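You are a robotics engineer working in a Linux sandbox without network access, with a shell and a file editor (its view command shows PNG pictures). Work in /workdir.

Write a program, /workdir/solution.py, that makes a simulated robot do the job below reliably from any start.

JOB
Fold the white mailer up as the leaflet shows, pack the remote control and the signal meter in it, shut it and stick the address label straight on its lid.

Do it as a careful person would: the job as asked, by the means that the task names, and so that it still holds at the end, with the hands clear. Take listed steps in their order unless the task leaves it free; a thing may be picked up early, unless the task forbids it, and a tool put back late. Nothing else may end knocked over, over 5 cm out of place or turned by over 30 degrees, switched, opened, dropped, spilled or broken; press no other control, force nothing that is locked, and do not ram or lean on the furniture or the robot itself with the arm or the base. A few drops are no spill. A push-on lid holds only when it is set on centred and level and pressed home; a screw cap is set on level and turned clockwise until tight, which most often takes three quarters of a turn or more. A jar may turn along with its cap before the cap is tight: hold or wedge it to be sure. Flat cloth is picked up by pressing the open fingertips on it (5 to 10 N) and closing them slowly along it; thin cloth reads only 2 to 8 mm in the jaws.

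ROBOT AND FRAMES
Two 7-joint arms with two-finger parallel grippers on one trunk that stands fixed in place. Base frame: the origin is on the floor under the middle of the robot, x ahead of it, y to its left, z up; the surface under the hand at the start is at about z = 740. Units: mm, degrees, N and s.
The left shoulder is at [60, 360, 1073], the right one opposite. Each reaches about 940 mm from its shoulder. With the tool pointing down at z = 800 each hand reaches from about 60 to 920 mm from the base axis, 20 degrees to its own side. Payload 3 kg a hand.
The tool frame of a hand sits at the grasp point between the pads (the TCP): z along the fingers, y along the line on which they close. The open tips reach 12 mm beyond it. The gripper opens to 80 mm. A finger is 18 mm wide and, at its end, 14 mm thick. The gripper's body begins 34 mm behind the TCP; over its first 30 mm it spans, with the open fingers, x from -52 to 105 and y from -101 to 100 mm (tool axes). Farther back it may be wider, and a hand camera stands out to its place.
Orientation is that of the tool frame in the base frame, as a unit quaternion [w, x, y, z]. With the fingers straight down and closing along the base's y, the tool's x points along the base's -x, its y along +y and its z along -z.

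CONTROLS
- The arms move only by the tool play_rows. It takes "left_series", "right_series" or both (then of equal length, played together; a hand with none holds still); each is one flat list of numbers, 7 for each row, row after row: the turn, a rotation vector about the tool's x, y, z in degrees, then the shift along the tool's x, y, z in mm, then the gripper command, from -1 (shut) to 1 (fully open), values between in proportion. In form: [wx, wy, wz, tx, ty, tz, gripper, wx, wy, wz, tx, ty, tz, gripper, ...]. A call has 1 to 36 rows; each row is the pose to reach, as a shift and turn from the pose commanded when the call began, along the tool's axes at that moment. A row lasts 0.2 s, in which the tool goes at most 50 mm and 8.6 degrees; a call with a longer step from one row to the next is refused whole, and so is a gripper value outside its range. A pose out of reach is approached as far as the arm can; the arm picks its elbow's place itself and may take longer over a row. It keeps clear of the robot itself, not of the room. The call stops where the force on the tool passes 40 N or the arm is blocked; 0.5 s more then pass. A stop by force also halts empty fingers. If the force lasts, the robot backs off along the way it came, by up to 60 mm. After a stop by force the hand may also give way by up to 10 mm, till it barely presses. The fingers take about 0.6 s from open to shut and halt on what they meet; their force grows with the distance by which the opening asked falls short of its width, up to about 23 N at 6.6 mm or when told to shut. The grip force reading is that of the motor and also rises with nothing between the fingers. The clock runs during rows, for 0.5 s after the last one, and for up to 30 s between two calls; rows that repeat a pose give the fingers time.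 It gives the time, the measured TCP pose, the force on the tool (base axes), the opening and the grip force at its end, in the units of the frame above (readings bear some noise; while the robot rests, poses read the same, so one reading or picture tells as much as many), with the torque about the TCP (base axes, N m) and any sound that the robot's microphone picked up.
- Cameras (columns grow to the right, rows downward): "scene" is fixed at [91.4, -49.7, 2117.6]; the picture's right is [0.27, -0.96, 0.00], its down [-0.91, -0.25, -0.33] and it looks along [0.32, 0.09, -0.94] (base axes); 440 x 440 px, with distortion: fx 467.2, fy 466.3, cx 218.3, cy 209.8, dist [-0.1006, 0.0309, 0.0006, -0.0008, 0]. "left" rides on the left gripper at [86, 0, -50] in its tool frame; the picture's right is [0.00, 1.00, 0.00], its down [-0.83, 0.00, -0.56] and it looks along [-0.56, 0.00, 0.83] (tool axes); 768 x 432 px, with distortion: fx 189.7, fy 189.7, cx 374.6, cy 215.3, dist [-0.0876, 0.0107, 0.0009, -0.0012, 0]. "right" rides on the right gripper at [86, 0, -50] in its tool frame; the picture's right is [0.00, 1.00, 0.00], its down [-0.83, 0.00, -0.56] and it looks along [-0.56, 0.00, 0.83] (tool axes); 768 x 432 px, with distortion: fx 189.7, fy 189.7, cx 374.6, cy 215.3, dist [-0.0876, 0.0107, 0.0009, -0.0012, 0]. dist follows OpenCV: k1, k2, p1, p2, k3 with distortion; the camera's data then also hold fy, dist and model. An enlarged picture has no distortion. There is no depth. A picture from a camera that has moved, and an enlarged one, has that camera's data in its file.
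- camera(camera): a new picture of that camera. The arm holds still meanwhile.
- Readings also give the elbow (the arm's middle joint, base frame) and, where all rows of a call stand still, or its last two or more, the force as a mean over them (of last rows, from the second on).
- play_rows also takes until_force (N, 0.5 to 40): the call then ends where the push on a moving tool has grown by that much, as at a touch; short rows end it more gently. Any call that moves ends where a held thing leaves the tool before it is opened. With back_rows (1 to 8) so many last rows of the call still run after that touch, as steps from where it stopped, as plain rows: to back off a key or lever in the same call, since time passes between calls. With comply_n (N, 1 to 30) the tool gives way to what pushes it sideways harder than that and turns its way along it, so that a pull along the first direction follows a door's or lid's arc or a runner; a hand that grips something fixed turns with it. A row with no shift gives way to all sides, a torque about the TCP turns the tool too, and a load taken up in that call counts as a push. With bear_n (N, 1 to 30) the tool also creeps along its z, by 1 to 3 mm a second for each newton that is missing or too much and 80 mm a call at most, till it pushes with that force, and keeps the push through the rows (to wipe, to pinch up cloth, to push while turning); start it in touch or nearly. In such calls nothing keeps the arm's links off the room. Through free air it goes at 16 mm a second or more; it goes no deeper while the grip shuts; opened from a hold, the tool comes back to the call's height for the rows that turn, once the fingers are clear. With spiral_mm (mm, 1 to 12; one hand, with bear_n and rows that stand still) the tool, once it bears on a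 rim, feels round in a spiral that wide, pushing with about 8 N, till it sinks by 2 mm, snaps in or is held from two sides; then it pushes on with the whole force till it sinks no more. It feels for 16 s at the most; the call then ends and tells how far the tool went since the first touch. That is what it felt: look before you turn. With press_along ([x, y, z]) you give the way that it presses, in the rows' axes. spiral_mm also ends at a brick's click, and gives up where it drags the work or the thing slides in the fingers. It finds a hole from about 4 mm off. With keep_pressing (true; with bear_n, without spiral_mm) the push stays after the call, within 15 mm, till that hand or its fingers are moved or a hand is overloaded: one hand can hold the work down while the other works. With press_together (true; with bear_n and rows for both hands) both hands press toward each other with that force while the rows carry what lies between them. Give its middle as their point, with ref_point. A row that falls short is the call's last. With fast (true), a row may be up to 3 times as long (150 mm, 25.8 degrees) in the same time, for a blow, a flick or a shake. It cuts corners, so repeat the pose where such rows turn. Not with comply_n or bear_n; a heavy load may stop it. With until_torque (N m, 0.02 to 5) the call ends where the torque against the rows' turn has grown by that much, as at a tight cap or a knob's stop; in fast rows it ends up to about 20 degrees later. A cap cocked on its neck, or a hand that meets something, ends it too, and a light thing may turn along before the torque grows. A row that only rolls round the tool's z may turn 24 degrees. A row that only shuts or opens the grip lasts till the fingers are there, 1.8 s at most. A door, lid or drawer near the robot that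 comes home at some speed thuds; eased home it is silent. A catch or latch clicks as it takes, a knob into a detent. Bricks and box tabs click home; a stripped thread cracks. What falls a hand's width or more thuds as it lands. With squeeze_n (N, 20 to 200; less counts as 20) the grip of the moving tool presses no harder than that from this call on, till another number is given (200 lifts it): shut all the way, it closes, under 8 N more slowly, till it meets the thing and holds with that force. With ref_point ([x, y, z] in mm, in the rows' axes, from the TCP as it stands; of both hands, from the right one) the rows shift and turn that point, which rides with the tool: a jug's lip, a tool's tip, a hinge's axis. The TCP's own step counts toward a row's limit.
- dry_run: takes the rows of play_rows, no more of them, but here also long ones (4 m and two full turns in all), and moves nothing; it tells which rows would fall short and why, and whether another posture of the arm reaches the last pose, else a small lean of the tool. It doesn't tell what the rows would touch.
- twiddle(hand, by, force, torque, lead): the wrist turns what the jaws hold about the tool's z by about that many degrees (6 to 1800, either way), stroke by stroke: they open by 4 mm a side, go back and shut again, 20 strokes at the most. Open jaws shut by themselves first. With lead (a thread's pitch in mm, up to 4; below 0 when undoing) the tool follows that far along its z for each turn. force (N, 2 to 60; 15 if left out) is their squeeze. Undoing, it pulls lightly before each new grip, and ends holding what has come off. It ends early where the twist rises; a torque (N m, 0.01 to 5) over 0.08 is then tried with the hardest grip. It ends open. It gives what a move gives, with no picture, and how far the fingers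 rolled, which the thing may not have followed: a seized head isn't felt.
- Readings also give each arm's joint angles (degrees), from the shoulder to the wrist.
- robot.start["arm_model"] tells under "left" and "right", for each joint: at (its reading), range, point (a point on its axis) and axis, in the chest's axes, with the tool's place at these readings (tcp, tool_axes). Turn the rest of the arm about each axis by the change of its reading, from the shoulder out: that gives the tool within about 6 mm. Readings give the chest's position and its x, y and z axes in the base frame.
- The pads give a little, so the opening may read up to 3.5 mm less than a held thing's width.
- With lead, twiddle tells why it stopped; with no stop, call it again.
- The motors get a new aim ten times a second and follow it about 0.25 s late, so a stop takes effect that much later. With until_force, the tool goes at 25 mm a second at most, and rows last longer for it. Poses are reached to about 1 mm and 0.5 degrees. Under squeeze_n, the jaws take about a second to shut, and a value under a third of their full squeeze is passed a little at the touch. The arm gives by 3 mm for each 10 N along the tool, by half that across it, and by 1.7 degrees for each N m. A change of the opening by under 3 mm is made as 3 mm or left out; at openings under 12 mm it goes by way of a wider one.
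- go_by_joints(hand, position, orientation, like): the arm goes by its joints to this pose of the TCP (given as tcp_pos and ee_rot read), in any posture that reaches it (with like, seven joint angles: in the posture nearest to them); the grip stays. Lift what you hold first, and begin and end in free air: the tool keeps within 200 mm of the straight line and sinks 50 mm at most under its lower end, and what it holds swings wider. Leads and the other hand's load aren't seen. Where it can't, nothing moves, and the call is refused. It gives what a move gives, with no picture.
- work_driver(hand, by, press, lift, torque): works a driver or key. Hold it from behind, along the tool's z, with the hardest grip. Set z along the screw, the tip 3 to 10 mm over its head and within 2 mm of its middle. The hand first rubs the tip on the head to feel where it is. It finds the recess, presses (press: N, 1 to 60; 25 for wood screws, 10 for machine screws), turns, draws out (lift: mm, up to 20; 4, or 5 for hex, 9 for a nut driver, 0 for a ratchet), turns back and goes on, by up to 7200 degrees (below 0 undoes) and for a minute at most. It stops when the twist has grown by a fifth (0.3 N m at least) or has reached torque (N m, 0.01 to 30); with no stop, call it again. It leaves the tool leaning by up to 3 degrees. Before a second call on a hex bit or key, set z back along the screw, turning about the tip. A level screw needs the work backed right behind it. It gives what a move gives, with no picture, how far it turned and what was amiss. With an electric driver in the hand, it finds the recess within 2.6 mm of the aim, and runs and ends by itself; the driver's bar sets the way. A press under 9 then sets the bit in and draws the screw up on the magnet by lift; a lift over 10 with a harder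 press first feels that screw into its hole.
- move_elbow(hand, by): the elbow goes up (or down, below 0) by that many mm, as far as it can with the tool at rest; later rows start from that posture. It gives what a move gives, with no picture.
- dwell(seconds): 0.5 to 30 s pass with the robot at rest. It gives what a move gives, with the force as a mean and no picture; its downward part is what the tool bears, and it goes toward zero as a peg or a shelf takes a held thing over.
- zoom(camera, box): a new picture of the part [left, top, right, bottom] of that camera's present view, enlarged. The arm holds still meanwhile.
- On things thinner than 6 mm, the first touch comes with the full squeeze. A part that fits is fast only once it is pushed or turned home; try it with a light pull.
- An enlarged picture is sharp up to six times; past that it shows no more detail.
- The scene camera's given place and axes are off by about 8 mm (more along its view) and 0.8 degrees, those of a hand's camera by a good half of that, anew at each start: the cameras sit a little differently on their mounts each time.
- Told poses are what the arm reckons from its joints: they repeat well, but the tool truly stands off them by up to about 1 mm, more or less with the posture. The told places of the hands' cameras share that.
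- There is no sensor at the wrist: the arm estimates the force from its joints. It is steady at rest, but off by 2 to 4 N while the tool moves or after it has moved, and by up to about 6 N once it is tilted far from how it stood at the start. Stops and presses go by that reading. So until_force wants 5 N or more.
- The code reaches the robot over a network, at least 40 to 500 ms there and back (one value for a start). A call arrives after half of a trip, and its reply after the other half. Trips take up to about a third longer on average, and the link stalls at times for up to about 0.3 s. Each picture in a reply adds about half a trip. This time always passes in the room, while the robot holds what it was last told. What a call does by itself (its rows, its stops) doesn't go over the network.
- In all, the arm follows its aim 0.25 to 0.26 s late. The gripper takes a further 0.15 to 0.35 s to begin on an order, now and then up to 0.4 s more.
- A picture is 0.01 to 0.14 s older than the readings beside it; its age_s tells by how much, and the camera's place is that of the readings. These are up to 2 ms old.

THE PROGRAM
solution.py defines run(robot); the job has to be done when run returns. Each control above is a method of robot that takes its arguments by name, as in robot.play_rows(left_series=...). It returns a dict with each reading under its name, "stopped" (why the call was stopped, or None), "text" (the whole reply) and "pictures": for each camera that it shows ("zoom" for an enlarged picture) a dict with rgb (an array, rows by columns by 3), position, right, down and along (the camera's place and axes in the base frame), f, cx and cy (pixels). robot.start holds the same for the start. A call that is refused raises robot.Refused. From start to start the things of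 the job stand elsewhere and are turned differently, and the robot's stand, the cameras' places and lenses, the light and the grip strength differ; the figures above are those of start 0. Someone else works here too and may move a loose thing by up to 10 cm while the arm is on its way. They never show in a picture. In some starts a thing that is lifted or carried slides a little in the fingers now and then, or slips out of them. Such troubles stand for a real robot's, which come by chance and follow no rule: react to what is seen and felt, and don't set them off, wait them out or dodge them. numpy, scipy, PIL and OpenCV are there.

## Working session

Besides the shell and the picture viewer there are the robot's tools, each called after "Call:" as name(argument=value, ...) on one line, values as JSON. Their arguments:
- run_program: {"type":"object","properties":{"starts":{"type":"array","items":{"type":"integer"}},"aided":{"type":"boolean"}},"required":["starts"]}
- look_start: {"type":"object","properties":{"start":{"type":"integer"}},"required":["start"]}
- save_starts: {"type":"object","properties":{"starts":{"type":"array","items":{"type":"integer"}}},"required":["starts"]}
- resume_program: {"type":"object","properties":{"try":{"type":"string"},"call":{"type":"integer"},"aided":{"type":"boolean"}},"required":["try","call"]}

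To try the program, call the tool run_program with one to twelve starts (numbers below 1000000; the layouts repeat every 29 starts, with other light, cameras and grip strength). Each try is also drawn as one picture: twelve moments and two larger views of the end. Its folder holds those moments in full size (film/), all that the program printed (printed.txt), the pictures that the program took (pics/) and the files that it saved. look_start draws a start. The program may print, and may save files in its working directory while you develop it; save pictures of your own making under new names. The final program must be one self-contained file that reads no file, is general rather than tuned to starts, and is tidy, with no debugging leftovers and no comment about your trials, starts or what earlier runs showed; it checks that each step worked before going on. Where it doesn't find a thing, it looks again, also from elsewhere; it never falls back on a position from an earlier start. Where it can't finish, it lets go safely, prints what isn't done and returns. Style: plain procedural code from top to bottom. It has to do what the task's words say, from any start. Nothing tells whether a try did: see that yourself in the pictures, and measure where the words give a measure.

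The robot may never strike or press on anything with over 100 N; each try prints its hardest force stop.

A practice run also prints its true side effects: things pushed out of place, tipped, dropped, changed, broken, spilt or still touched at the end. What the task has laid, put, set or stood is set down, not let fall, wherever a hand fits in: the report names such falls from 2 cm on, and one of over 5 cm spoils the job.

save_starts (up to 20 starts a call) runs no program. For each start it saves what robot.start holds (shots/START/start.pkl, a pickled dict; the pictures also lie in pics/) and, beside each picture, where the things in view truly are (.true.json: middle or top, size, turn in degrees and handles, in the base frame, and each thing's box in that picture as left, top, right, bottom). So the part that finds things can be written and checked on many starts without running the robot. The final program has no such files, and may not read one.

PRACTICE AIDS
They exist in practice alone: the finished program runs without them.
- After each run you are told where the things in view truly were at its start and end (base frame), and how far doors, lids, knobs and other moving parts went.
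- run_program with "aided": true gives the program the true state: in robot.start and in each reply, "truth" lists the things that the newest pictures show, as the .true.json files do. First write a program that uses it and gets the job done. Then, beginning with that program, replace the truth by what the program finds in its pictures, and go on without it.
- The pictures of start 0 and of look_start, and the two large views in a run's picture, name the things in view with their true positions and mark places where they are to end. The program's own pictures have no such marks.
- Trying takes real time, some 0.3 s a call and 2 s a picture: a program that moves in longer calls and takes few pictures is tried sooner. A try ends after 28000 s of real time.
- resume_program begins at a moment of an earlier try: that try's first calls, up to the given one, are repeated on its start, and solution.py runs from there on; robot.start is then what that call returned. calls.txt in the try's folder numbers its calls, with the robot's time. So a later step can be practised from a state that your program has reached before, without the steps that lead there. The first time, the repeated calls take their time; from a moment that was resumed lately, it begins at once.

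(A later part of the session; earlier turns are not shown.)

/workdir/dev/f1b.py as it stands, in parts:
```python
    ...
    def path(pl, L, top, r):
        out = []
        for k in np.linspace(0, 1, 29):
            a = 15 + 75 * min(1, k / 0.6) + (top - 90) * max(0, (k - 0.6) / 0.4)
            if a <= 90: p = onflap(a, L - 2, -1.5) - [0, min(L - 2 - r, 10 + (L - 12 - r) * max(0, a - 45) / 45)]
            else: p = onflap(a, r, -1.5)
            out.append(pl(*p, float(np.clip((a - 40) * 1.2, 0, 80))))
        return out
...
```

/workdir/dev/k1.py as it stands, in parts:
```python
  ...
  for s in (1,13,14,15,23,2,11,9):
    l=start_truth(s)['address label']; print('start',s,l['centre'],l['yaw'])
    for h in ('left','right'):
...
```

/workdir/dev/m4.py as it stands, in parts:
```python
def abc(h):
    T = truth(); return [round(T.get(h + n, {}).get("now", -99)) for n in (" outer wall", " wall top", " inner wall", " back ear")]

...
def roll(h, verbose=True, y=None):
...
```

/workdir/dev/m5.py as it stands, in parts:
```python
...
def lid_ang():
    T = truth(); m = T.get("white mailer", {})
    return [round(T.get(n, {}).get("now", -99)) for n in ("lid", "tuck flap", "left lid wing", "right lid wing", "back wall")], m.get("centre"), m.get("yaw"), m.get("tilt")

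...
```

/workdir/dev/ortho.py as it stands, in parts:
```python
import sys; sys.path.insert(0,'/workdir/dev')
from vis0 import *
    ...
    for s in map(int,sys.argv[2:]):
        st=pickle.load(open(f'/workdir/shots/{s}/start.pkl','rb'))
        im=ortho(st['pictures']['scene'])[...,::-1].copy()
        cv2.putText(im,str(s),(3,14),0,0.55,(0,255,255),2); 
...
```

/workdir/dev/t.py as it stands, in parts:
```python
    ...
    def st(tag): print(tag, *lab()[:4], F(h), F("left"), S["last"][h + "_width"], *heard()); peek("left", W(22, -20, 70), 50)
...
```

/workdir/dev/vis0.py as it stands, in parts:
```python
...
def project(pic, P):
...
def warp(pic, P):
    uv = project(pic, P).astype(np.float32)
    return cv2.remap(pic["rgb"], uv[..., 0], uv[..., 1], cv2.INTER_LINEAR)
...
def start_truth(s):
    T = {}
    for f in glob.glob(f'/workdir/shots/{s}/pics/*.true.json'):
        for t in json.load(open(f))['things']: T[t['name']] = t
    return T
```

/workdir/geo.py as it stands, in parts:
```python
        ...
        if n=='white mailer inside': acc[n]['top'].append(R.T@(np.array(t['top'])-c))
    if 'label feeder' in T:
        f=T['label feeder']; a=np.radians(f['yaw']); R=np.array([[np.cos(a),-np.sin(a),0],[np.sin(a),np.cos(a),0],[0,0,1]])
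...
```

View /workdir/pics/m.png

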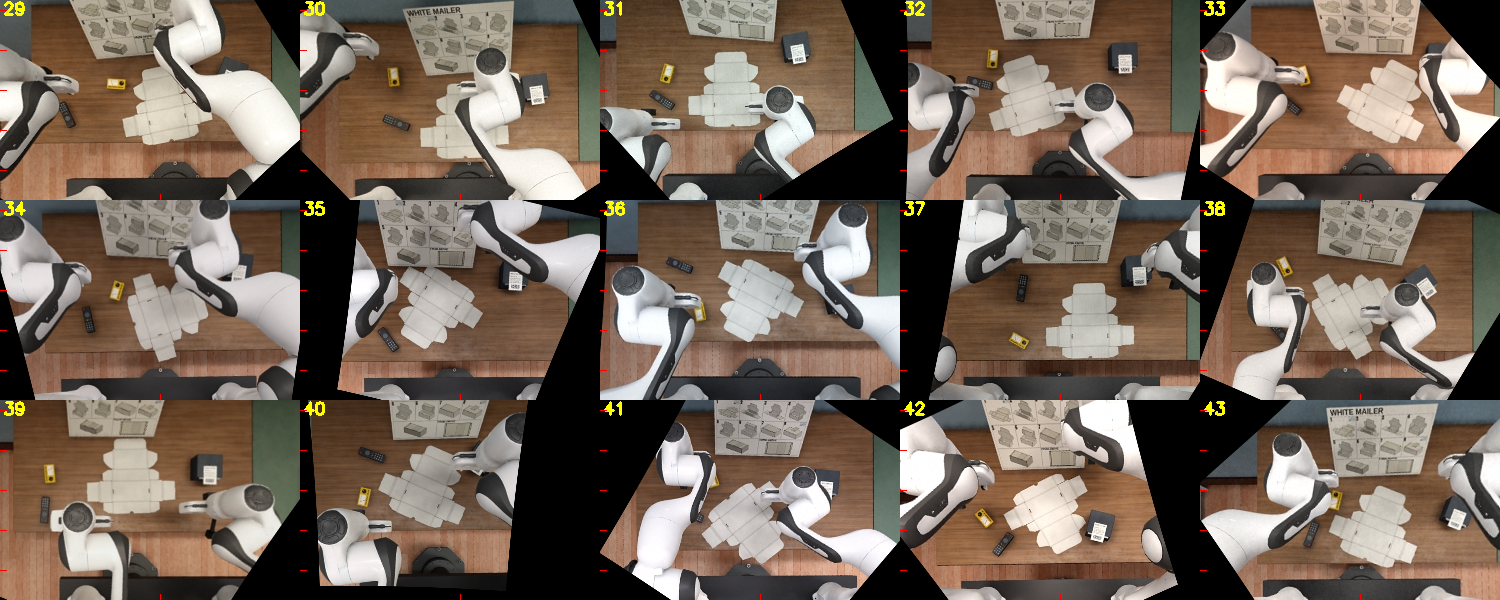

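```bash
cd /workdir; cat > dev/c1.py <<'E'
import sys; sys.path.insert(0,'/workdir/dev')
from vis0 import *
np.set_printoptions(precision=2,suppress=True,linewidth=200)
def patch(pic,t,du,dv,z,off=(0,0)):
    a=np.radians(t['yaw']); U,V=np.meshgrid(np.linspace(-du,du,30)+off[0],np.linspace(-dv,dv,30)+off[1])
    P=np.stack([t['centre'][0]+U*np.cos(a)-V*np.sin(a),t['centre'][1]+U*np.sin(a)+V*np.cos(a),U*0+z],-1)
    uv=project(pic,P); ok=(uv[...,0]>0)&(uv[...,0]<767)&(uv[...,1]>0)&(uv[...,1]<270)
    return warp(pic,P)[ok].astype(float) if ok.mean()>0.6 else None
rows={}
for s in range(49):
    T=start_truth(s); st=pickle.load(open(f'shots/{s}/start.pkl','rb'))
    for h in ('left','right'):
        pic=st['pictures'][h]
        X,Y=np.meshgrid(np.arange(400,700,4.),np.arange(-400,450,4.))
        P=np.stack([X,Y,X*0+740],-1); uv=project(pic,P); ok=(uv[...,0]>0)&(uv[...,0]<767)&(uv[...,1]>0)&(uv[...,1]<270)
        px=warp(pic,P)[ok].astype(float)+1; lr=np.log(px[:,2]/px[:,0])
        tab=np.median(px[lr<np.percentile(lr,45)],0)
        rows.setdefault('table',[]).append(np.r_[tab,np.log(tab[2]/tab[0]),np.log(tab[1]/tab[0])])
        for n,key,du,dv,z in (('card','white mailer',80,40,743),('remote','remote control',55,14,756),('meter','signal meter',42,22,757),('label','address label',25,36,815),('feeder','label feeder',50,50,815)):
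            if key in T:
                p=patch(pic,T[key],du,dv,z)
                if p is not None:
                    if n=='meter': p=p[np.argsort(p[:,2]-p[:,1])[:len(p)//3]]
                    if n=='feeder': p=p[np.argsort(p[:,1])[:len(p)//2]]
                    c=np.median(p,0)+1; rows.setdefault(n,[]).append(np.r_[c/tab,np.log(c[2]/c[0])-np.log(tab[2]/tab[0]),np.log(c[1]/c[0])-np.log(tab[1]/tab[0])])
for n,r in rows.items():
    print(n,len(r)); print(np.percentile(r,[0,5,50,95,100],axis=0))
ims=[cv2.resize(pickle.load(open(f'shots/{s}/start.pkl','rb'))['pictures'][h]['rgb'][...,::-1],None,fx=0.66,fy=0.66) for s,h in ((2,'left'),(7,'left'),(19,'left'),(13,'right'),(23,'right'),(36,'right'))]
cv2.imwrite('pics/m.png',np.vstack([np.hstack(ims[:3]),np.hstack(ims[3:])]))
print({k:v for k,v in st['pictures']['left'].items() if k!='rgb'})
E
python3 dev/c1.py
```

```text
table 98
[[ 89.    60.    35.    -0.98  -0.48]
 [ 92.85  64.85  40.    -0.92  -0.42]
 [113.    79.    53.    -0.77  -0.35]
 [152.15 109.    76.15  -0.6   -0.29]
 [182.   131.    93.    -0.51  -0.21]]
card 86
[[1.5  2.06 2.84 0.57 0.29]
 [1.58 2.16 2.99 0.62 0.3 ]
 [1.81 2.52 3.6  0.7  0.33]
 [2.08 2.97 4.46 0.79 0.37]
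 [2.22 3.22 4.93 0.81 0.37]]
remote 83
[[ 0.31  0.4   0.58 -0.01  0.01]
 [ 0.35  0.46  0.71  0.29  0.16]
 [ 0.5   0.67  0.94  0.69  0.3 ]
 [ 0.76  1.03  1.53  0.79  0.36]
 [ 0.87  1.22  1.84  0.85  0.39]]
meter 89
[[ 1.18  1.29  0.38 -1.28  0.07]
 [ 1.25  1.38  0.47 -1.12  0.08]
 [ 1.57  1.74  0.65 -0.87  0.12]
 [ 1.83  2.12  0.96 -0.5   0.15]
 [ 2.01  2.37  1.46 -0.25  0.17]]
label 68
[[0.65 0.89 1.25 0.6  0.29]
 [1.55 2.13 3.09 0.64 0.3 ]
 [1.92 2.65 3.85 0.72 0.34]
 [2.21 3.18 4.81 0.81 0.37]
 [2.34 3.36 5.12 0.85 0.39]]
feeder 41
[[0.41 0.62 0.98 0.73 0.34]
 [0.44 0.64 1.02 0.77 0.36]
 [0.58 0.88 1.38 0.89 0.41]
 [0.69 1.05 1.74 0.98 0.45]
 [0.73 1.07 1.75 1.   0.46]]
{'position': array([ 543.9,  195.8, 1033.9]), 'right': array([-0.,  1.,  0.]), 'down': array([ 0.83, -0.  ,  0.56]), 'along': array([ 0.56,  0.  , -0.83]), 'f': 189.7, 'cx': 374.6, 'cy': 215.3, 'fy': 189.7, 'dist': array([-0.09,  0.01,  0.  , -0.  ,  0.  ]), 'model': 'radial', 'age_s': 0.024}
```

View /workdir/pics/m.png

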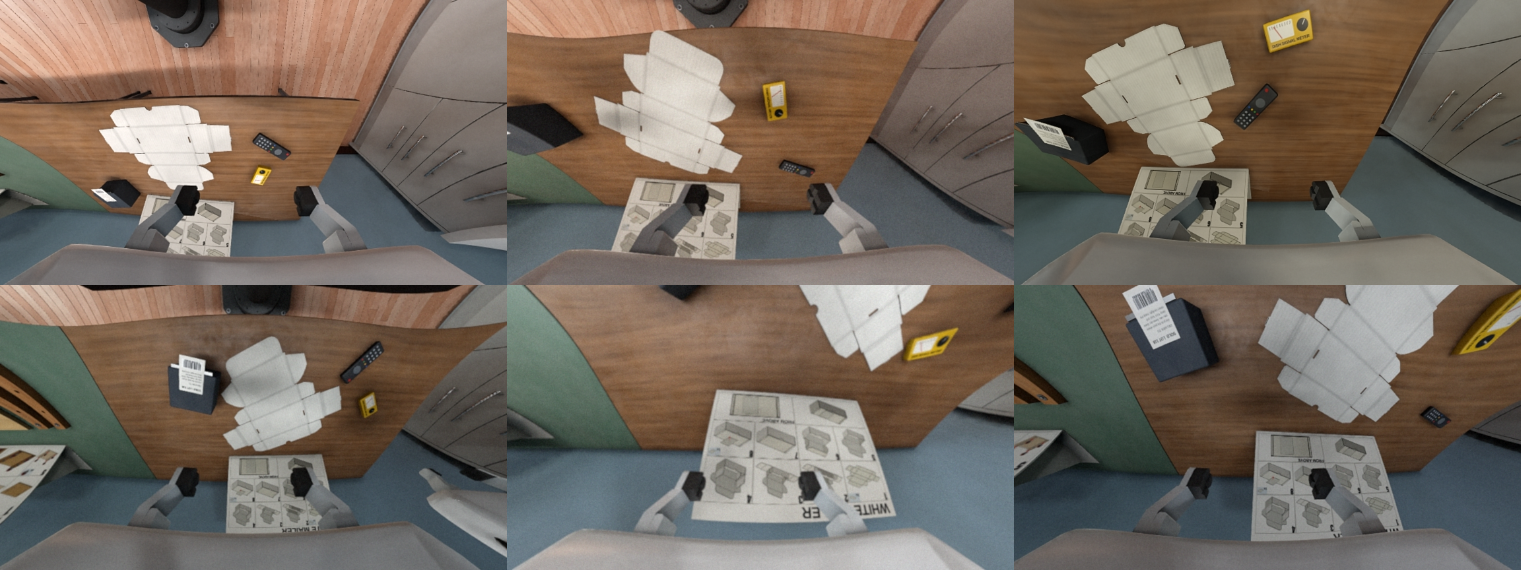

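```bash
cd /workdir; python3 - <<'E'
import sys; sys.path.insert(0,'/workdir/dev')
from vis0 import *
from scipy.spatial.transform import Rotation as Rot
np.set_printoptions(precision=3,suppress=True,linewidth=200)
import collections
seen=collections.defaultdict(list)
for s in range(49):
    st=pickle.load(open(f'shots/{s}/start.pkl','rb'))
    for h in ('left','right'):
        p=st['pictures'][h]; q=st[h+'_ee_rot']; R=Rot.from_quat([q[1],q[2],q[3],q[0]]).as_matrix()
        key=(p['rgb'].shape[:2],round(p['f']),tuple(np.round(R.T@(p['position']-st[h+'_tcp_pos'])).tolist()),tuple((np.round(R.T@p['along'],2)+0).tolist()),tuple((np.round(R.T@p['right'],1)+0).tolist()),tuple(np.round(p.get('dist',[0])[:2],2).tolist()))
        seen[key].append(f'{s}{h[0]}')
for k,v in seen.items(): print(k,' '.join(v))
print(np.array(p['along']),np.array(p['down']),np.array(p['position']))
E
```

```text
((432, 768), 190, (86.0, 2.0, -50.0), (-0.56, 0.0, 0.83), (0.0, 1.0, 0.0), (-0.09, 0.01)) 0l 1l 2l 4l 5l 7l 8l 10l 11l 12l 13l 14l 15l 16l 17l 18l 19l 21l 22l 23l 24l 25l 26l 27l 28l 29l 30l 31l 33l 35l 36l 37l 38l 39l 40l 41l 42l 43l 44l 45l 46l 47l 48l
((432, 768), 190, (87.0, -1.0, -51.0), (-0.56, 0.0, 0.83), (0.0, 1.0, 0.0), (-0.09, 0.01)) 0r 1r 6r 9r 16r 17r 20r 21r 22r 23r 25r 27r 28r 31r 33r 34r 35r 36r 37r 40r 41r 42r 43r 45r 46r 47r 48r
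((432, 768), 190, (88.0, -1.0, -51.0), (-0.56, 0.0, 0.83), (0.0, 1.0, 0.0), (-0.09, 0.01)) 2r
((432, 768), 190, (86.0, 2.0, -49.0), (-0.56, 0.0, 0.83), (0.0, 1.0, 0.0), (-0.09, 0.01)) 3l 6l
((432, 768), 190, (87.0, -0.0, -51.0), (-0.56, 0.0, 0.83), (0.0, 1.0, 0.0), (-0.09, 0.01)) 3r 4r 5r 7r 8r 10r 11r 12r 13r 14r 18r 19r 24r 26r 30r 32r 38r 39r 44r
((432, 768), 190, (87.0, 2.0, -49.0), (-0.56, 0.0, 0.83), (0.0, 1.0, 0.0), (-0.09, 0.01)) 9l
((432, 768), 190, (87.0, -1.0, -50.0), (-0.56, 0.0, 0.83), (0.0, 1.0, 0.0), (-0.09, 0.01)) 15r
((432, 768), 190, (85.0, 2.0, -50.0), (-0.56, 0.0, 0.83), (0.0, 1.0, 0.0), (-0.09, 0.01)) 20l 32l 34l
((432, 768), 190, (86.0, -0.0, -51.0), (-0.56, 0.0, 0.83), (0.0, 1.0, 0.0), (-0.09, 0.01)) 29r
[ 0.562  0.    -0.827] [0.827 0.001 0.562] [ 515.5 -245.5 1106.6]
```

```bash
cd /workdir; cat runs/074_start1/pics/340_zoom.json | tr -d ' \n' | cut -c1-600; echo; mkdir -p src; cat > src/a_core.py <<'E'
"""Fold the white mailer, pack the remote control and the signal meter, shut it and stick the label on.

Lengths are in mm and angles in degrees. The mailer's own frame has its origin on the table under the middle
of the floor panel: u runs to the right, v toward the lid and z up. Azimuths count from u toward v.
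"""
import cv2
import numpy as np
from scipy.spatial.transform import Rotation

HANDS = ("left", "right")
SIDE = {"left": -1, "right": 1}
OTHER = {"left": "right", "right": "left"}
TABLE = 740.0
DOWN = np.diag([-1.0, 1.0, -1.0])
TIP = (0, 0, 12)

arm = {}    # the robot, its last reply, and the pose and opening asked of each hand
world = {}  # what has been measured: places, hinge angles, camera mounts, colours


class Trouble(Exception):
    """A step did not go as planned."""


# ---------------------------------------------------------------- geometry

def turn(axis, degrees):
    return cv2.Rodrigues(np.radians(degrees) * np.array(axis, float))[0]


def spin(degrees):
    return turn((0, 0, 1), degrees)


def unit(degrees):
    return np.array([np.cos(np.radians(degrees)), np.sin(np.radians(degrees))])


def wrap(degrees, period=360):
    return (degrees + period / 2) % period - period / 2


def rectangle(u0, u1, v0, v1):
    return np.array([(u0, v0), (u1, v0), (u1, v1), (u0, v1)], float)


def place(name):
    return np.array([world[name, "x"], world[name, "y"], world[name, "yaw"]])


def set_place(name, where):
    world[name, "x"], world[name, "y"], world[name, "yaw"] = map(float, where)


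def laid(outline, where):
    """An outline carried from a thing's own frame to its place on the table."""
    return np.asarray(outline, float) @ spin(where[2])[:2, :2].T + where[:2]


def point(u, v, z, where=None):
    x, y, yaw = place("box") if where is None else where
    return np.array([x, y, TABLE]) + spin(yaw) @ (u, v, z)


def along_box(vector):
    return np.asarray(vector, float) @ spin(world["box", "yaw"])


def tool(camera, tilt=0, toward=0, where=None):
    """Fingers down with the camera at an azimuth, then the tips swung by tilt toward another azimuth."""
    yaw = world["box", "yaw"] if where is None else where[2]
    return spin(yaw) @ turn((*unit(toward - 90), 0), tilt) @ spin(camera - 180) @ DOWN


def leaning(camera, lean):
    return tool(camera, lean, camera + 180)


def at(u, v, z, axes, opening=0, spot=TIP, where=None):
    """The pose that brings a spot of the tool to a point of the mailer's frame."""
    return point(u, v, z, where) - axes @ np.array(spot, float), axes, opening


def lowest_at(u, v, z, axes, opening=0, across=0):
    """The pose that brings the lowest line of the rounded fingertips to a point."""
    return at(u, v, z + 3, axes, opening, (6 * np.clip(-20 * axes[2, 0], -1, 1), across, 9))


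def mirrored(hand, azimuth):
    return azimuth if hand == "right" else 180 - azimuth


# ---------------------------------------------------------------- motion

def measured(hand):
    w, x, y, z = arm["reply"][hand + "_ee_rot"]
    return np.array(arm["reply"][hand + "_tcp_pos"], float), Rotation.from_quat([x, y, z, w]).as_matrix()


def tip(hand):
    position, axes = measured(hand)
    return along_box(position + axes @ TIP - point(0, 0, 0))


def force(hand):
    return along_box(arm["reply"][hand + "_wrist_force"])


def width(hand):
    return arm["reply"][hand + "_width"]


def rows_along(hand, way, mm, degrees):
    position, axes, _ = arm[hand]
    rows = []
    for goal, goal_axes, opening in way:
        swing = Rotation.from_matrix(axes.T @ goal_axes).as_rotvec(degrees=True)
        count = int(max(1, np.ceil(np.linalg.norm(goal - position) / mm), np.ceil(np.linalg.norm(swing) / degrees)))
        for part in np.arange(1, count + 1) / count:
            rows.append((position + (goal - position) * part, axes @ turn(swing, part), opening))
        position, axes = goal, goal_axes
    return rows


def move(ways, mm=40, degrees=8, slack=12, **options):
    """Play one list of poses (position, axes, opening) for each hand, at most mm and degrees a row."""
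    rows = {hand: rows_along(hand, way, mm, degrees) for hand, way in ways.items()}
    count = max(map(len, rows.values()))
    for first in range(0, count, 36):
        batch = {hand: [mine[min(k, len(mine) - 1)] for k in range(first, min(first + 36, count))]
                 for hand, mine in rows.items()}
        series = {}
        for hand, mine in batch.items():
            start, start_axes, _ = arm[hand]
            series[hand + "_series"] = [float(number) for position, axes, opening in mine for number in (
                *Rotation.from_matrix(start_axes.T @ axes).as_rotvec(degrees=True),
                *((position - start) @ start_axes), np.clip(opening / 40 - 1, -1, 1))]
        reply = arm["reply"] = arm["robot"].play_rows(**series, **options)
        arm["clicks"] += "click" in str(reply.get("heard"))
        stop = reply["stopped"]
        for hand, mine in batch.items():
            arm[hand] = (*measured(hand), mine[-1][2]) if stop or "bear_n" in options else mine[-1]
        if stop and ("left the tool" in stop or "until_force" in options):
            return False
        if stop:
            raise Trouble("a move was stopped: " + stop)
        for hand in batch:
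            if np.linalg.norm(measured(hand)[0] - arm[hand][0]) > slack:
                raise Trouble(f"the {hand} hand fell short of its aim")
    return True


def go(hand, *way, **options):
    return move({hand: way}, **options)


def shifted(hand, by=(0, 0, 0), opening=None):
    position, axes, asked = arm[hand]
    return position + by, axes, asked if opening is None else opening


def jaws(hand, opening, rows=4, **options):
    go(hand, *[shifted(hand, opening=opening)] * rows, **options)
    return width(hand)


def wait(seconds):
    arm["reply"] = arm["robot"].dwell(seconds=seconds)


def bear(hand, newtons, by=(0, 0, 0), rows=6):
    """Press straight down and keep the push while the other hand works."""
    down = [float(number) for number in -arm[hand][1][2]]
    go(hand, *[shifted(hand, by)] * rows, bear_n=newtons, keep_pressing=True, press_along=down)


def lift_off(hand, by=20):
    pose = shifted(hand, (0, 0, by))
    go(hand, pose, pose, mm=15, slack=99)
    arm[hand] = (*measured(hand), pose[2])


def natural_joints(hand, position, axes):
    bearing = SIDE[hand] * np.degrees(np.arctan2(position[1] + SIDE[hand] * 360, position[0] - 60))
    camera = wrap(SIDE[hand] * np.degrees(np.arctan2(axes[1, 0], axes[0, 0])) + 90) + 90
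    return [bearing, -10, 0, 145, 0, 40, bearing - camera]


def travel(hand, pose, joints=None):
    """Go through free air by the joints, into the given posture or one with the elbow up."""
    position, axes, opening = pose
    x, y, z, w = Rotation.from_matrix(axes).as_quat()
    like = natural_joints(hand, position, axes) if joints is None else joints
    arm["reply"] = arm["robot"].go_by_joints(
        hand=hand, position=position.tolist(), orientation=[float(w), float(x), float(y), float(z)],
        like=[float(angle) for angle in like])
    if arm["reply"]["stopped"]:
        arm[hand] = (*measured(hand), arm[hand][2])
        raise Trouble("a move was stopped: " + arm["reply"]["stopped"])
    arm[hand] = (position, axes, arm[hand][2])
E
cat > src/b_vision.py <<'E'


# ---------------------------------------------------------------- shapes

def both_halves(half):
    return np.array(half + [(-u, v) for u, v in half[::-1]], float)


EAR = np.array([(92.3, 54.7), (135, 54.7), (139, 58.5), (139, 92.5), (114, 107), (92.3, 108.3)])
WING = np.array([(84.5, 113), (92, 114), (100, 117.5), (108, 123.5), (116, 131.5), (124, 142), (133, 155),
                 (133, 185.5), (84.5, 203)])
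INNER = np.array([(161.8, -48.7), (217, -45.5), (217, -9), (220, -9), (220, 9), (217, 9), (217, 45.5), (161.8, 48.7)])

# Each panel of the blank: the panel it hangs on, the azimuth and distance of its crease, and its outline.
PANELS = {
    "floor": (None, 0, 0, rectangle(-95.8, 95.8, -51.5, 51.5)),
    "front": ("floor", -90, 51.5, both_halves([(92.3, -51.5), (92.3, -110.5), (10.5, -110.5), (6, -102)])),
    "back": ("floor", 90, 51.5, rectangle(-92.3, 92.3, 51.5, 110.5)),
    "lid": ("back", 90, 110.5, rectangle(-84.5, 84.5, 110.5, 210.1)),
    "tuck": ("lid", 90, 210.1, both_halves([(79, 210.1), (79, 240.5), (76, 251.5), (68, 259.5), (57, 262.5)])),
}
for side, sign in SIDE.items():
    outward = 90 - 90 * sign
    PANELS[side + " wing"] = ("lid", outward, 84.5, WING * (sign, 1))
    PANELS[side + " front ear"] = ("front", outward, 92.3, EAR * (sign, -1))
    PANELS[side + " back ear"] = ("back", outward, 92.3, EAR * (sign, 1))
    PANELS[side + " outer"] = ("floor", outward, 95.8, rectangle(95.8, 154.8, -52.6, 52.6) * (sign, 1))
    PANELS[side + " top"] = (side + " outer", outward, 154.8, rectangle(154.8, 161.8, -52.6, 52.6) * (sign, 1))
    PANELS[side + " inner"] = (side + " top", outward, 161.8, INNER * (sign, 1))

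# Length along u and v, and the heights of the underside and the top, of the other things.
SIZES = {"remote": (132, 40, 0, 16), "meter": (90, 50, 0, 17), "label": (60, 84, 75, 75), "leaflet": (420, 0, 0, 0)}

# Weights of red, green and blue, each as a multiple of the table's, that set a thing off from what is round it.
COLOURS = {"box": (-1.4, 0, 1), "remote": (-2, 0, 0), "meter": (0, 1, -1), "label": (0, 1, 0)}


def plates(name):
    """A thing as flat plates: name -> (axes, origin, outline, half thickness)."""
    axes = spin(world[name, "yaw"])
    if name != "box":
        length, breadth, low, high = SIZES[name]
        origin = point(0, 0, (low + high) / 2 + world.get((name, "rise"), 0), place(name))
        axes = axes @ turn((1, 0, 0), world.get((name, "roll"), 0)) @ turn((0, 1, 0), world.get((name, "pitch"), 0))
        return {name: (axes, origin, rectangle(-length / 2, length / 2, -breadth / 2, breadth / 2), (high - low) / 2)}
    found = {}
    for panel, (parent, azimuth, distance, outline) in PANELS.items():
        if parent is None:
            found[panel] = (axes, point(0, 0, 1.5), outline, 1.5)
            continue
        parent_axes, origin = found[parent][:2]
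        crease = np.append(distance * unit(azimuth), 0)
        fold = turn((*unit(azimuth - 90), 0), world[panel])
        found[panel] = (parent_axes @ fold, origin + parent_axes @ (crease - fold @ crease), outline, 1.5)
    return found


def rim(outline, spacing=5):
    """Points along an outline, and the direction out of it at each."""
    ahead = np.roll(outline, -1, axis=0)
    sense = np.sign(np.sum(outline[:, 0] * ahead[:, 1] - outline[:, 1] * ahead[:, 0]))
    points, normals = [], []
    for start, step in zip(outline, ahead - outline):
        length = np.linalg.norm(step)
        count = int(length // spacing)
        for k in range(count):
            points.append([*(start + step * (k + 0.5) / count), 0])
            normals.append([sense * step[1] / length, -sense * step[0] / length, 0])
    return np.array(points), np.array(normals)


# ---------------------------------------------------------------- pictures

def as_view(hand, picture):
    """A hand camera's picture, with the tool's axes and its colours as multiples of the table's."""
    axes = measured(hand)[1]
    view = dict(picture, hand=hand, tool=axes,
                lens=axes.T @ np.array([picture["right"], picture["down"], picture["along"]]).T)
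    if (hand, "wood") not in world:
        grid = np.stack(np.meshgrid(np.arange(380, 700, 4.0), np.arange(-400, 450, 4.0), [TABLE]), -1)[:, :, 0]
        colours = sample(picture["rgb"], project(view, grid))[in_sight(view, grid)] + 1.0
        warmth = colours[:, 0] / colours[:, 2]
        world[hand, "wood"] = np.median(colours[warmth > np.percentile(warmth, 55)], axis=0)
    view["tones"] = (picture["rgb"] / world[hand, "wood"]).astype(np.float32)
    return view


def rays(view, points):
    mount = [world[view["hand"], k] for k in range(6)]
    return ((points - view["position"]) @ view["tool"] - mount[:3]) @ turn(mount[3:], 1) @ view["lens"]


def project(view, points):
    ray = rays(view, points)
    depth = np.maximum(ray[..., 2], 0.3 * np.hypot(ray[..., 0], ray[..., 1]) + 1e-6)
    x, y = ray[..., 0] / depth, ray[..., 1] / depth
    if "dist" in view:
        k1, k2, p1, p2, k3 = view["dist"]
        square = x * x + y * y
        scale = 1 + square * (k1 + square * (k2 + square * k3))
        x, y = (x * scale + 2 * p1 * x * y + p2 * (square + 2 * x * x),
                y * scale + 2 * p2 * x * y + p1 * (square + 2 * y * y))
    return np.stack([view["cx"] + view["f"] * x, view["cy"] + view.get("fy", view["f"]) * y], -1)


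def in_sight(view, points):
    """Which points lie inside the picture, and clear of the hand's own body and open fingers."""
    x, y, z = np.moveaxis(rays(view, points), -1, 0)
    pixels = project(view, points)
    inside = np.all((pixels > 2) & (pixels < np.array(view["rgb"].shape[1::-1]) - 3), axis=-1)
    fingers = (y > 0.27 * z) & (abs(x) > 0.33 * z) & (abs(x) < 0.55 * z + y)
    return inside & (z > 0.33 * np.hypot(x, y)) & (y < 0.72 * z) & ~fingers


def sample(image, pixels):
    return cv2.remap(image, pixels.astype(np.float32), None, cv2.INTER_LINEAR, borderMode=cv2.BORDER_REPLICATE)


def wide_view(hand):
    return as_view(hand, arm["robot"].camera(camera=hand)["pictures"][hand])


def corners(shape):
    return np.vstack([origin + outline @ axes[:, :2].T + face * half * axes[:, 2]
                      for axes, origin, outline, half in shape.values() for face in (-1, 1)])


def silhouette(view, shape, scale=1.0):
    """The pixels that a shape covers."""
    mask = np.zeros([int(size * scale) for size in view["rgb"].shape[:2]], np.uint8)
    for axes, origin, outline, half in shape.values():
        faces = origin + outline @ axes[:, :2].T + np.array([-half, half])[:, None, None] * axes[:, 2]
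        pixels = np.int32(((project(view, faces) + 0.5) * scale - 0.5) * 16)
        cv2.fillConvexPoly(mask, cv2.convexHull(pixels.reshape(-1, 2)), 1, shift=4)
    return mask


def outline_marks(view, shape):
    """Points of a shape that lie on its silhouette: plate, place in the plate, pixel, way out, pixels a mm."""
    mask = silhouette(view, shape)
    marks = []
    for name, (axes, origin, outline, half) in shape.items():
        points, normals = rim(outline)
        middle = origin + points @ axes.T
        pixels = project(view, middle)
        run = project(view, middle + np.cross(normals, (0, 0, 1)) @ axes.T) - pixels
        out = run[:, ::-1] * (1, -1) / (np.linalg.norm(run, axis=1, keepdims=True) + 1e-9)
        out *= np.sign(np.sum(out * (project(view, middle + normals @ axes.T) - pixels), axis=1, keepdims=True))
        points[:, 2] = half * np.sign(np.sum(out * (project(view, middle + axes[:, 2]) - pixels), axis=1))
        edge = origin + points @ axes.T
        pixels = project(view, edge)
        scale = view["f"] / np.linalg.norm(edge - view["position"], axis=1)
        beyond = pixels[:, None] + out[:, None] * (1.5 + scale[:, None, None] * np.array([[0.5], [3.0]]))
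        free = (sample(mask, np.round(beyond)).max(axis=1) == 0) & in_sight(view, edge)
        marks += [(name, *mark) for mark in zip(points[free], pixels[free], out[free], scale[free])]
    return [np.array(column) for column in zip(*marks)]


def edge_offsets(image, pixels, out, scale, reach):
    """How far out from each mark, in mm, the image falls most steeply, and by how much it falls there."""
    steps = np.linspace(-1, 1, 41) * (reach * scale[:, None] + 2.5)
    sideways = out[:, None, ::-1] * (1, -1) * scale[:, None, None]
    line = pixels[:, None] + steps[..., None] * out[:, None]
    fall = sum(sample(image, line + k * sideways - out[:, None]) - sample(image, line + k * sideways + out[:, None])
               for k in (-1.5, 0, 1.5)) / 3
    best = np.argmax((fall * np.exp(-np.linspace(-0.8, 0.8, 41) ** 2))[:, 3:-3], axis=1) + 3
    rows = np.arange(len(best))
    near = best[:, None] + np.arange(-3, 4)
    weight = np.maximum(fall[rows[:, None], near] - 0.7 * fall[rows, best][:, None], 0) + 1e-9
    return np.sum(weight * steps[rows[:, None], near], axis=1) / weight.sum(axis=1) / scale, fall[rows, best]


def fit_edges(views, name, spread, reaches=(10, 6, 4, 2.5, 1.5, 1.5)):
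    """Adjust the entries of world named in spread till the thing's outline lies on the edges in the views.

    Returns, for each plate, how many of its marks were looked for and how many lay on an edge.
    """
    keys = list(spread)
    before, sigma = np.array([world[key] for key in keys]), np.array([spread[key] for key in keys], float)
    images = [cv2.GaussianBlur(view["tones"] @ np.float32(COLOURS[name]), (0, 0), 0.8) for view in views]
    tally = {}
    for reach in reaches:
        shape = plates(name)
        seen = [(view, marks, *edge_offsets(image, *marks[2:], reach))
                for view, image in zip(views, images) if (marks := outline_marks(view, shape))]
        if not seen:
            return {}
        offsets, falls = (np.concatenate([entry[k] for entry in seen]) for k in (2, 3))
        slopes = []
        for key in keys:
            world[key] += 0.1
            shape = plates(name)
            slope = []
            for view, (owners, points, pixels, out, scale), _, _ in seen:
                moved = np.empty_like(points)
                for plate, (axes, origin, _, _) in shape.items():
                    moved[owners == plate] = origin + points[owners == plate] @ axes.T
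                slope.append(np.sum((project(view, moved) - pixels) * out, axis=1) / scale / 0.1)
            slopes.append(np.concatenate(slope))
            world[key] -= 0.1
        slopes = np.array(slopes).T
        now, step = np.array([world[key] for key in keys]), np.zeros(len(keys))
        for tolerance in np.array([1, 0.6, 0.4, 0.3]) * max(reach, 2):
            weight = np.clip(falls / 0.2 - 0.4, 0, 1) / (1 + ((offsets - slopes @ step) / tolerance) ** 2) ** 2
            step = np.linalg.solve(slopes.T * weight @ slopes + np.diag(sigma ** -2),
                                   slopes.T * weight @ offsets + (before - now) / sigma ** 2)
        world.update(zip(keys, now + step))
        owners = np.concatenate([entry[1][0] for entry in seen])
        good = (abs(offsets - slopes @ step) < 1.5) & (falls > 0.12)
        tally = {plate: (np.sum(owners == plate), np.sum(good[owners == plate])) for plate in shape}
    return tally


def share(tally, *names):
    """The share of the marks of these plates, or of all, that lay on an edge."""
    sought, found = np.sum([(0, 0)] + [tally[name] for name in names or tally if name in tally], axis=0)
    return found / max(sought, 5)


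def loose(name, mm, degrees):
    return {(name, "x"): mm, (name, "y"): mm, (name, "yaw"): degrees}


# ---------------------------------------------------------------- finding things on the table

CELL = 4.0
GRID = np.stack(np.meshgrid(np.arange(60, 1160, CELL), np.arange(-760, 840, CELL), indexing="ij"), -1)


def cells(points):
    """Column and row of the table's map for points (x, y)."""
    return ((np.asarray(points)[..., :2] - GRID[0, 0]) / CELL)[..., ::-1]


def likeness(tones, kind):
    """From 0 to 1: how much each pixel looks like a kind of surface."""
    red, green, blue = np.moveaxis(tones + 0.02, -1, 0)
    grey = np.clip(np.log(blue / red) / 0.2 - 1.25, 0, 1)
    if kind == "card":
        return grey * np.clip(green / 0.4 - 3, 0, 1)
    if kind == "dark":
        return grey * np.clip(5 - red / 0.2, 0, 1)
    if kind == "yellow":
        return np.clip(np.log(green / blue) / 0.2 - 1.3, 0, 1)
    if kind == "wood":
        return np.clip(3 - np.maximum(abs(np.log(blue / red)), 2 * abs(np.log(green / red))) / 0.12, 0, 1)
    return grey


def table_map(views, kind, height):
    """A map of a level plane above the table: the mean likeness in the views that show it, one half where none does."""
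    points = np.dstack([GRID, np.full(GRID.shape[:2], TABLE + height)])
    total, weight = np.full(GRID.shape[:2], 0.5e-6), 1e-6
    for view in views:
        steepness = (view["position"][2] - TABLE) / np.linalg.norm(points - view["position"], axis=-1)
        trust = in_sight(view, points) * steepness ** 4
        total += trust * likeness(sample(view["tones"], project(view, points)), kind)
        weight += trust
    return np.float32(total / weight)


def stencil(outlines, yaw, grow=0, radius=300):
    """Outlines turned by yaw and grown by some mm, drawn round the middle of a square of map cells."""
    size = int(radius / CELL)
    mask = np.zeros((2 * size + 1, 2 * size + 1), np.uint8)
    for outline in outlines:
        cv2.fillPoly(mask, [np.int32((laid(outline, (0, 0, yaw))[:, ::-1] / CELL + size) * 16)], 1, shift=4)
    if grow:
        mask = cv2.distanceTransform(1 - mask, cv2.DIST_L2, 5) <= grow / CELL
    return np.float32(mask)


def best_match(terms, yaws, radius, allowed=True):
    """The place where the sum of some terms (map, weight, outlines, rim's breadth or 0 for the inside) is highest."""
    best = (-np.inf, None)
    for yaw in yaws:
        score = 0
        for image, weight, outlines, breadth in terms:
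            mask = stencil(outlines, yaw, radius=radius)
            if breadth:
                mask = stencil(outlines, yaw, breadth, radius) - mask
            score = score + weight * cv2.filter2D(image, -1, mask / mask.sum())
        score = np.where(allowed, score, -np.inf)
        cell = np.unravel_index(np.argmax(score), score.shape)
        if score[cell] > best[0]:
            best = (score[cell], (*GRID[cell], yaw))
    return best


BLANK = [panel[3] for panel in PANELS.values()]
FEEDER = rectangle(-60, 60, -20, 100)
LEAFLET = rectangle(-210, 210, 0, 195)


def footprint(name):
    length, breadth = SIZES[name][:2]
    return {"label": FEEDER, "leaflet": LEAFLET}.get(name, rectangle(-length / 2, length / 2, -breadth / 2, breadth / 2))


def covered(outlines, where, grow=0):
    """The cells of the map that some outlines cover at a place."""
    mask = np.zeros(GRID.shape[:2], np.uint8)
    for outline in outlines:
        cv2.fillPoly(mask, [np.int32(cells(laid(outline, where)) * 16)], 1, shift=4)
    return cv2.distanceTransform(1 - mask, cv2.DIST_L2, 5) <= grow / CELL


def find(views, name, near=None):
    """Search the views for a thing, anywhere or near a point, and note its place. Tells whether it was there."""
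    allowed = True if near is None else np.linalg.norm(GRID - near[:2], axis=-1) < 170
    if name == "box":
        card = table_map(views, "card", 3)
        terms, yaws, radius, enough = [(card, 1, BLANK, 0), (card, -1, BLANK, 24)], range(-180, 180, 5), 320, 0.55
    elif name == "leaflet":
        paper = table_map(views, "grey", 0) * ~covered(BLANK, place("box"), 6)
        foot = rectangle(-215, 215, 0, 40)
        terms = [(paper, 1, [foot], 0), (table_map(views, "card", 0), 0.3, [foot + (0, 60)], 0),
                 (paper, -1, [foot * (1, -1)], 0), (paper, -0.3, [rectangle(222, 260, 0, 40), rectangle(-260, -222, 0, 40)], 0)]
        yaws, radius, enough = range(-120, -59, 2), 280, 0.7
        allowed = (abs(GRID[..., 1]) < 330) & (GRID[..., 0] > world["box", "x"]) & (table_map(views, "wood", 0) != 0.5)
    elif name == "label":
        card, dark = table_map(views, "card", 75), table_map(views, "dark", 75)
        sheet = rectangle(-30, 30, -42, 42)
        terms = [(card, 1, [sheet], 0), (card, -1, [sheet], 12),
                 (dark, 1, [rectangle(-52, -36, -10, 90), rectangle(36, 52, -10, 90), rectangle(-36, 36, 50, 90)], 0)]
        yaws, radius, enough = range(-180, 180, 5), 120, 1.2
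    else:
        wood, body = table_map(views, "wood", 14), [footprint(name)]
        own = table_map(views, "dark" if name == "remote" else "yellow", 14)
        terms = [(own, 1, body, 0), (wood, -0.5, body, 0), (own, -1, body, 16), (wood, 0.5, body, 16)]
        yaws, radius, enough = range(-90, 90, 5), 100, 0.75 if name == "remote" else 0.5
    score, where = best_match(terms, yaws, radius, allowed)
    world[name, "score"] = score
    if score > enough:
        set_place(name, where)
    return score > enough
E
cat > dev/v1.py <<'E'
import sys,time; sys.path.insert(0,'/workdir/dev')
exec(open('/workdir/src/a_core.py').read()+open('/workdir/src/b_vision.py').read())
import pickle
from vis0 import start_truth
np.set_printoptions(precision=1,suppress=True,linewidth=200)
N={'box':'white mailer','remote':'remote control','meter':'signal meter','label':'address label','leaflet':'leaflet'}
def load(s):
    st=pickle.load(open(f'/workdir/shots/{s}/start.pkl','rb')); world.clear(); arm['reply']=st
    world.update({(h,k):0. for h in HANDS for k in range(6)}); world.update({p:0. for p in PANELS})
    return [as_view(h,st['pictures'][h]) for h in HANDS]
if __name__=='__main__':
  for s in map(int,sys.argv[1:]):
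    views=load(s); T=start_truth(s); t0=time.time(); out=[]
    for n in ('box','leaflet','label','remote','meter'):
        ok=find(views,n)
        if not ok: out.append(f'{n} FAIL {world[n,"score"]:.2f}'); continue
        q=0
        if n=='box': q=share(fit_edges(views,n,{**loose(n,20,10),**{(h,k):(3,0.4)[k//3] for h in HANDS for k in range(6)}}))
        elif n!='leaflet': q=share(fit_edges(views,n,loose(n,20,10)))
        t=T.get(N[n])
        if n=='leaflet': e=place(n) if not t else place(n)-np.r_[np.array(t['centre'][:2])-96*unit(t['yaw']+90),t['yaw']]
        elif t: 
            c=np.array(t['centre'][:2])+(4*unit(t['yaw']+90) if n=='box' else 0)
            e=place(n)-np.r_[c,t['yaw']]; e[2]=wrap(e[2],180 if n in('remote','meter') else 360)
        else: e=place(n)
        out.append(f'{n[:3]} {world[n,"score"]:.2f} {q:.2f} %.0f,%.0f,%.0f'%tuple(e))
    print(s,' | '.join(out),'%.1fs'%(time.time()-t0))
E
python3 dev/v1.py $(seq 0 28)
```

```text
{"position":[542.0,-65.5,808.0],"right":[0.0761,-0.9971,-0.0022],"down":[-0.354,-0.0291,0.9348],"along":[-0.9321,-0.0703,-0.3552],"f":544.8,"cx":387.7,"cy":-13.5,"age_s":0.034}

0 box 0.88 0.96 -2,-1,-0 | lea 1.07 0.00 780,128,-86 | lab 1.94 0.62 -1,-0,-1 | rem 1.13 0.46 7,-2,-2 | met 0.85 0.76 6,-2,-0 5.5sTraceback (most recent call last):
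  File "/workdir/dev/v1.py", line 15, in <module>
    ok=find(views,n)
  File "<string>", line 515, in find
  File "<string>", line 48, in place
KeyError: ('box', 'x')
```

```bash
cd /workdir; sed -i 's/        if not ok: out.append(f.{n} FAIL {world\[n,"score"\]:.2f}.); continue/        if not ok:\n            out.append(f"{n} FAIL {world[n,"score"]:.2f}")\n            if n=="box": break\n            continue/' dev/v1.py; python3 dev/v1.py $(seq 1 28)
```

```text
1 box FAIL 0.51 1.0s
2 box 0.89 0.97 -4,-3,-0 | lea 1.01 0.00 860,144,-96 | lab 1.89 0.73 -3,-2,-1 | rem 1.11 0.49 4,-3,-1 | met 0.77 0.71 5,-3,-0 5.5s
3 box 0.82 0.95 -7,-2,-0 | lea 1.10 0.00 856,92,-88 | lab 1.93 0.67 -3,-0,-0 | rem 1.08 0.49 -3,-2,-1 | met 0.66 0.61 -1,-3,-1 5.5s
4 box 0.84 0.95 -6,2,0 | lea 1.10 0.00 760,-64,-92 | lab 1.87 0.57 -5,2,-0 | rem 1.17 0.56 -3,0,-0 | met 0.91 0.76 -3,-0,-1 5.3s
5 box 0.72 0.93 -6,5,0 | lea 1.11 0.00 760,48,-94 | lab 1.87 0.67 -8,4,0 | rem 1.13 0.41 -5,1,0 | met 0.88 0.83 -4,2,-0 5.5s
6 box 0.82 0.92 5,-5,0 | lea 1.06 0.00 720,160,-92 | lab 1.87 0.70 2,-2,-1 | rem 1.13 0.50 2,-2,-0 | met 0.95 0.63 1,-2,0 5.6s
7 box 0.85 0.97 -0,0,0 | lea 0.99 0.00 792,-12,-92 | lab 1.86 1.00 -4,3,-1 | rem 1.15 0.55 -3,2,-0 | met 0.99 0.56 -5,1,0 5.5s
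8 box 0.64 0.97 -7,-1,0 | lea 1.11 0.00 -4,1,0 | lab 1.88 0.86 -3,2,-1 | rem 1.08 0.63 -4,-3,0 | met 0.58 0.11 8,-7,-1 5.4s
9 box 0.71 0.97 -5,6,-0 | lea 1.12 0.00 -5,5,0 | lab 1.85 0.95 -4,4,0 | rem 0.85 0.32 272,-744,-5 | met 0.87 0.65 -3,2,-0 5.6s
10 box 0.82 0.94 -0,1,0 | lea 1.06 0.00 876,232,-90 | lab 1.91 0.71 1,4,-2 | rem 1.05 0.46 5,-0,1 | met 0.84 0.64 7,-1,-1 5.6s
11 box 0.90 0.96 -7,0,-0 | lea 0.92 0.00 848,96,-88 | lab 1.82 0.65 -5,-0,0 | rem 1.18 0.48 -2,-1,-1 | met 0.88 0.68 -1,-1,0 5.5s
12 box 0.60 0.04 678,-556,50 | leaflet FAIL 0.18 | lab 1.85 0.93 2,8,-1 | rem 1.10 0.53 -1,-0,-0 | met 0.80 0.43 -3,-1,-2 5.7s
13 box 0.85 0.94 4,5,-0 | lea 1.12 0.00 732,68,-90 | lab 1.83 0.96 2,5,0 | rem 1.13 0.43 -0,2,2 | met 0.95 0.69 -1,3,0 5.6s
14 box 0.59 0.96 -5,1,0 | lea 1.13 0.00 684,-92,-88 | lab 1.84 0.96 -1,2,0 | rem 0.95 0.49 86,-787,-1 | met 0.92 0.79 -2,-1,-0 5.5s
15 box 0.84 0.97 2,10,1 | lea 1.10 0.00 716,28,-86 | lab 1.82 1.00 4,10,0 | rem 1.12 0.44 4,6,0 | met 0.93 0.63 -1,8,-1 5.5s
16 box 0.68 0.97 -3,-2,-0 | lea 1.14 0.00 808,0,-86 | lab 1.97 0.89 1,-0,-0 | rem 1.10 0.63 1,-3,-0 | met 1.00 0.47 3,-4,-3 5.2s
17 box 0.82 0.93 -1,-5,1 | lea 1.09 0.00 808,-12,-88 | lab 1.92 0.79 5,2,0 | rem 1.10 0.49 0,-2,0 | met 0.92 0.57 1,-1,0 5.4s
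18 box 0.91 0.98 -11,2,0 | lea 1.15 0.00 -6,-3,0 | lab 1.91 0.60 -8,5,-0 | rem 1.17 0.62 -10,2,0 | met 0.92 0.60 -5,1,-0 4.7s
19 box 0.80 0.94 -1,0,-0 | lea 1.13 0.00 728,-36,-90 | lab 1.88 0.88 2,2,-0 | rem 1.17 0.67 2,2,-0 | met 0.71 0.97 2,0,0 4.9s
20 box 0.78 0.96 6,-0,-0 | lea 1.09 0.00 716,28,-90 | lab 1.84 0.77 3,3,-0 | rem 1.14 0.43 3,1,-1 | met 0.73 0.70 3,1,-1 4.9s
21 box 0.81 0.92 3,2,0 | lea 1.15 0.00 828,76,-90 | lab 1.89 0.96 5,1,0 | rem 1.12 0.70 1,-0,1 | met 0.71 0.54 3,3,1 4.8s
22 box 0.59 0.91 -6,-1,-1 | lea 1.12 0.00 -4,-7,1 | lab 1.70 0.96 -4,0,-1 | rem 1.10 0.68 -2,-3,-1 | met 0.92 0.86 -2,-2,-1 4.9s
23 box 0.61 0.97 8,-1,-0 | lea 1.15 0.00 3,2,0 | label FAIL 1.07 | rem 1.12 0.81 6,-1,1 | met 0.87 0.65 5,-2,-1 5.1s
24 box 0.94 0.97 5,4,-0 | lea 0.99 0.00 824,164,-88 | lab 1.90 0.83 2,7,-0 | rem 1.09 0.42 4,-1,1 | met 0.88 0.48 4,2,1 5.3s
25 box 0.81 0.95 -7,8,-0 | lea 1.10 0.00 -5,-1,0 | lab 1.85 0.62 -8,8,-1 | rem 1.09 0.44 -2,4,-0 | met 1.00 0.84 -3,5,-0 5.4s
26 box 0.71 0.93 -0,8,0 | lea 1.14 0.00 668,72,-78 | lab 1.86 0.73 -2,8,0 | rem 0.92 0.71 -4,4,1 | met 0.83 0.80 -3,5,1 5.3s
27 box 0.64 0.93 1,2,0 | lea 1.11 0.00 -3,9,0 | lab 1.90 0.96 -2,1,-1 | rem 1.10 0.59 -3,1,0 | met 0.91 0.83 -1,-0,0 5.3s
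28 box 0.77 0.96 2,2,-0 | lea 1.12 0.00 -1,5,0 | lab 1.90 0.63 -5,3,0 | rem 1.14 0.47 1,-0,-1 | met 0.76 0.44 -3,0,3 5.2s
```

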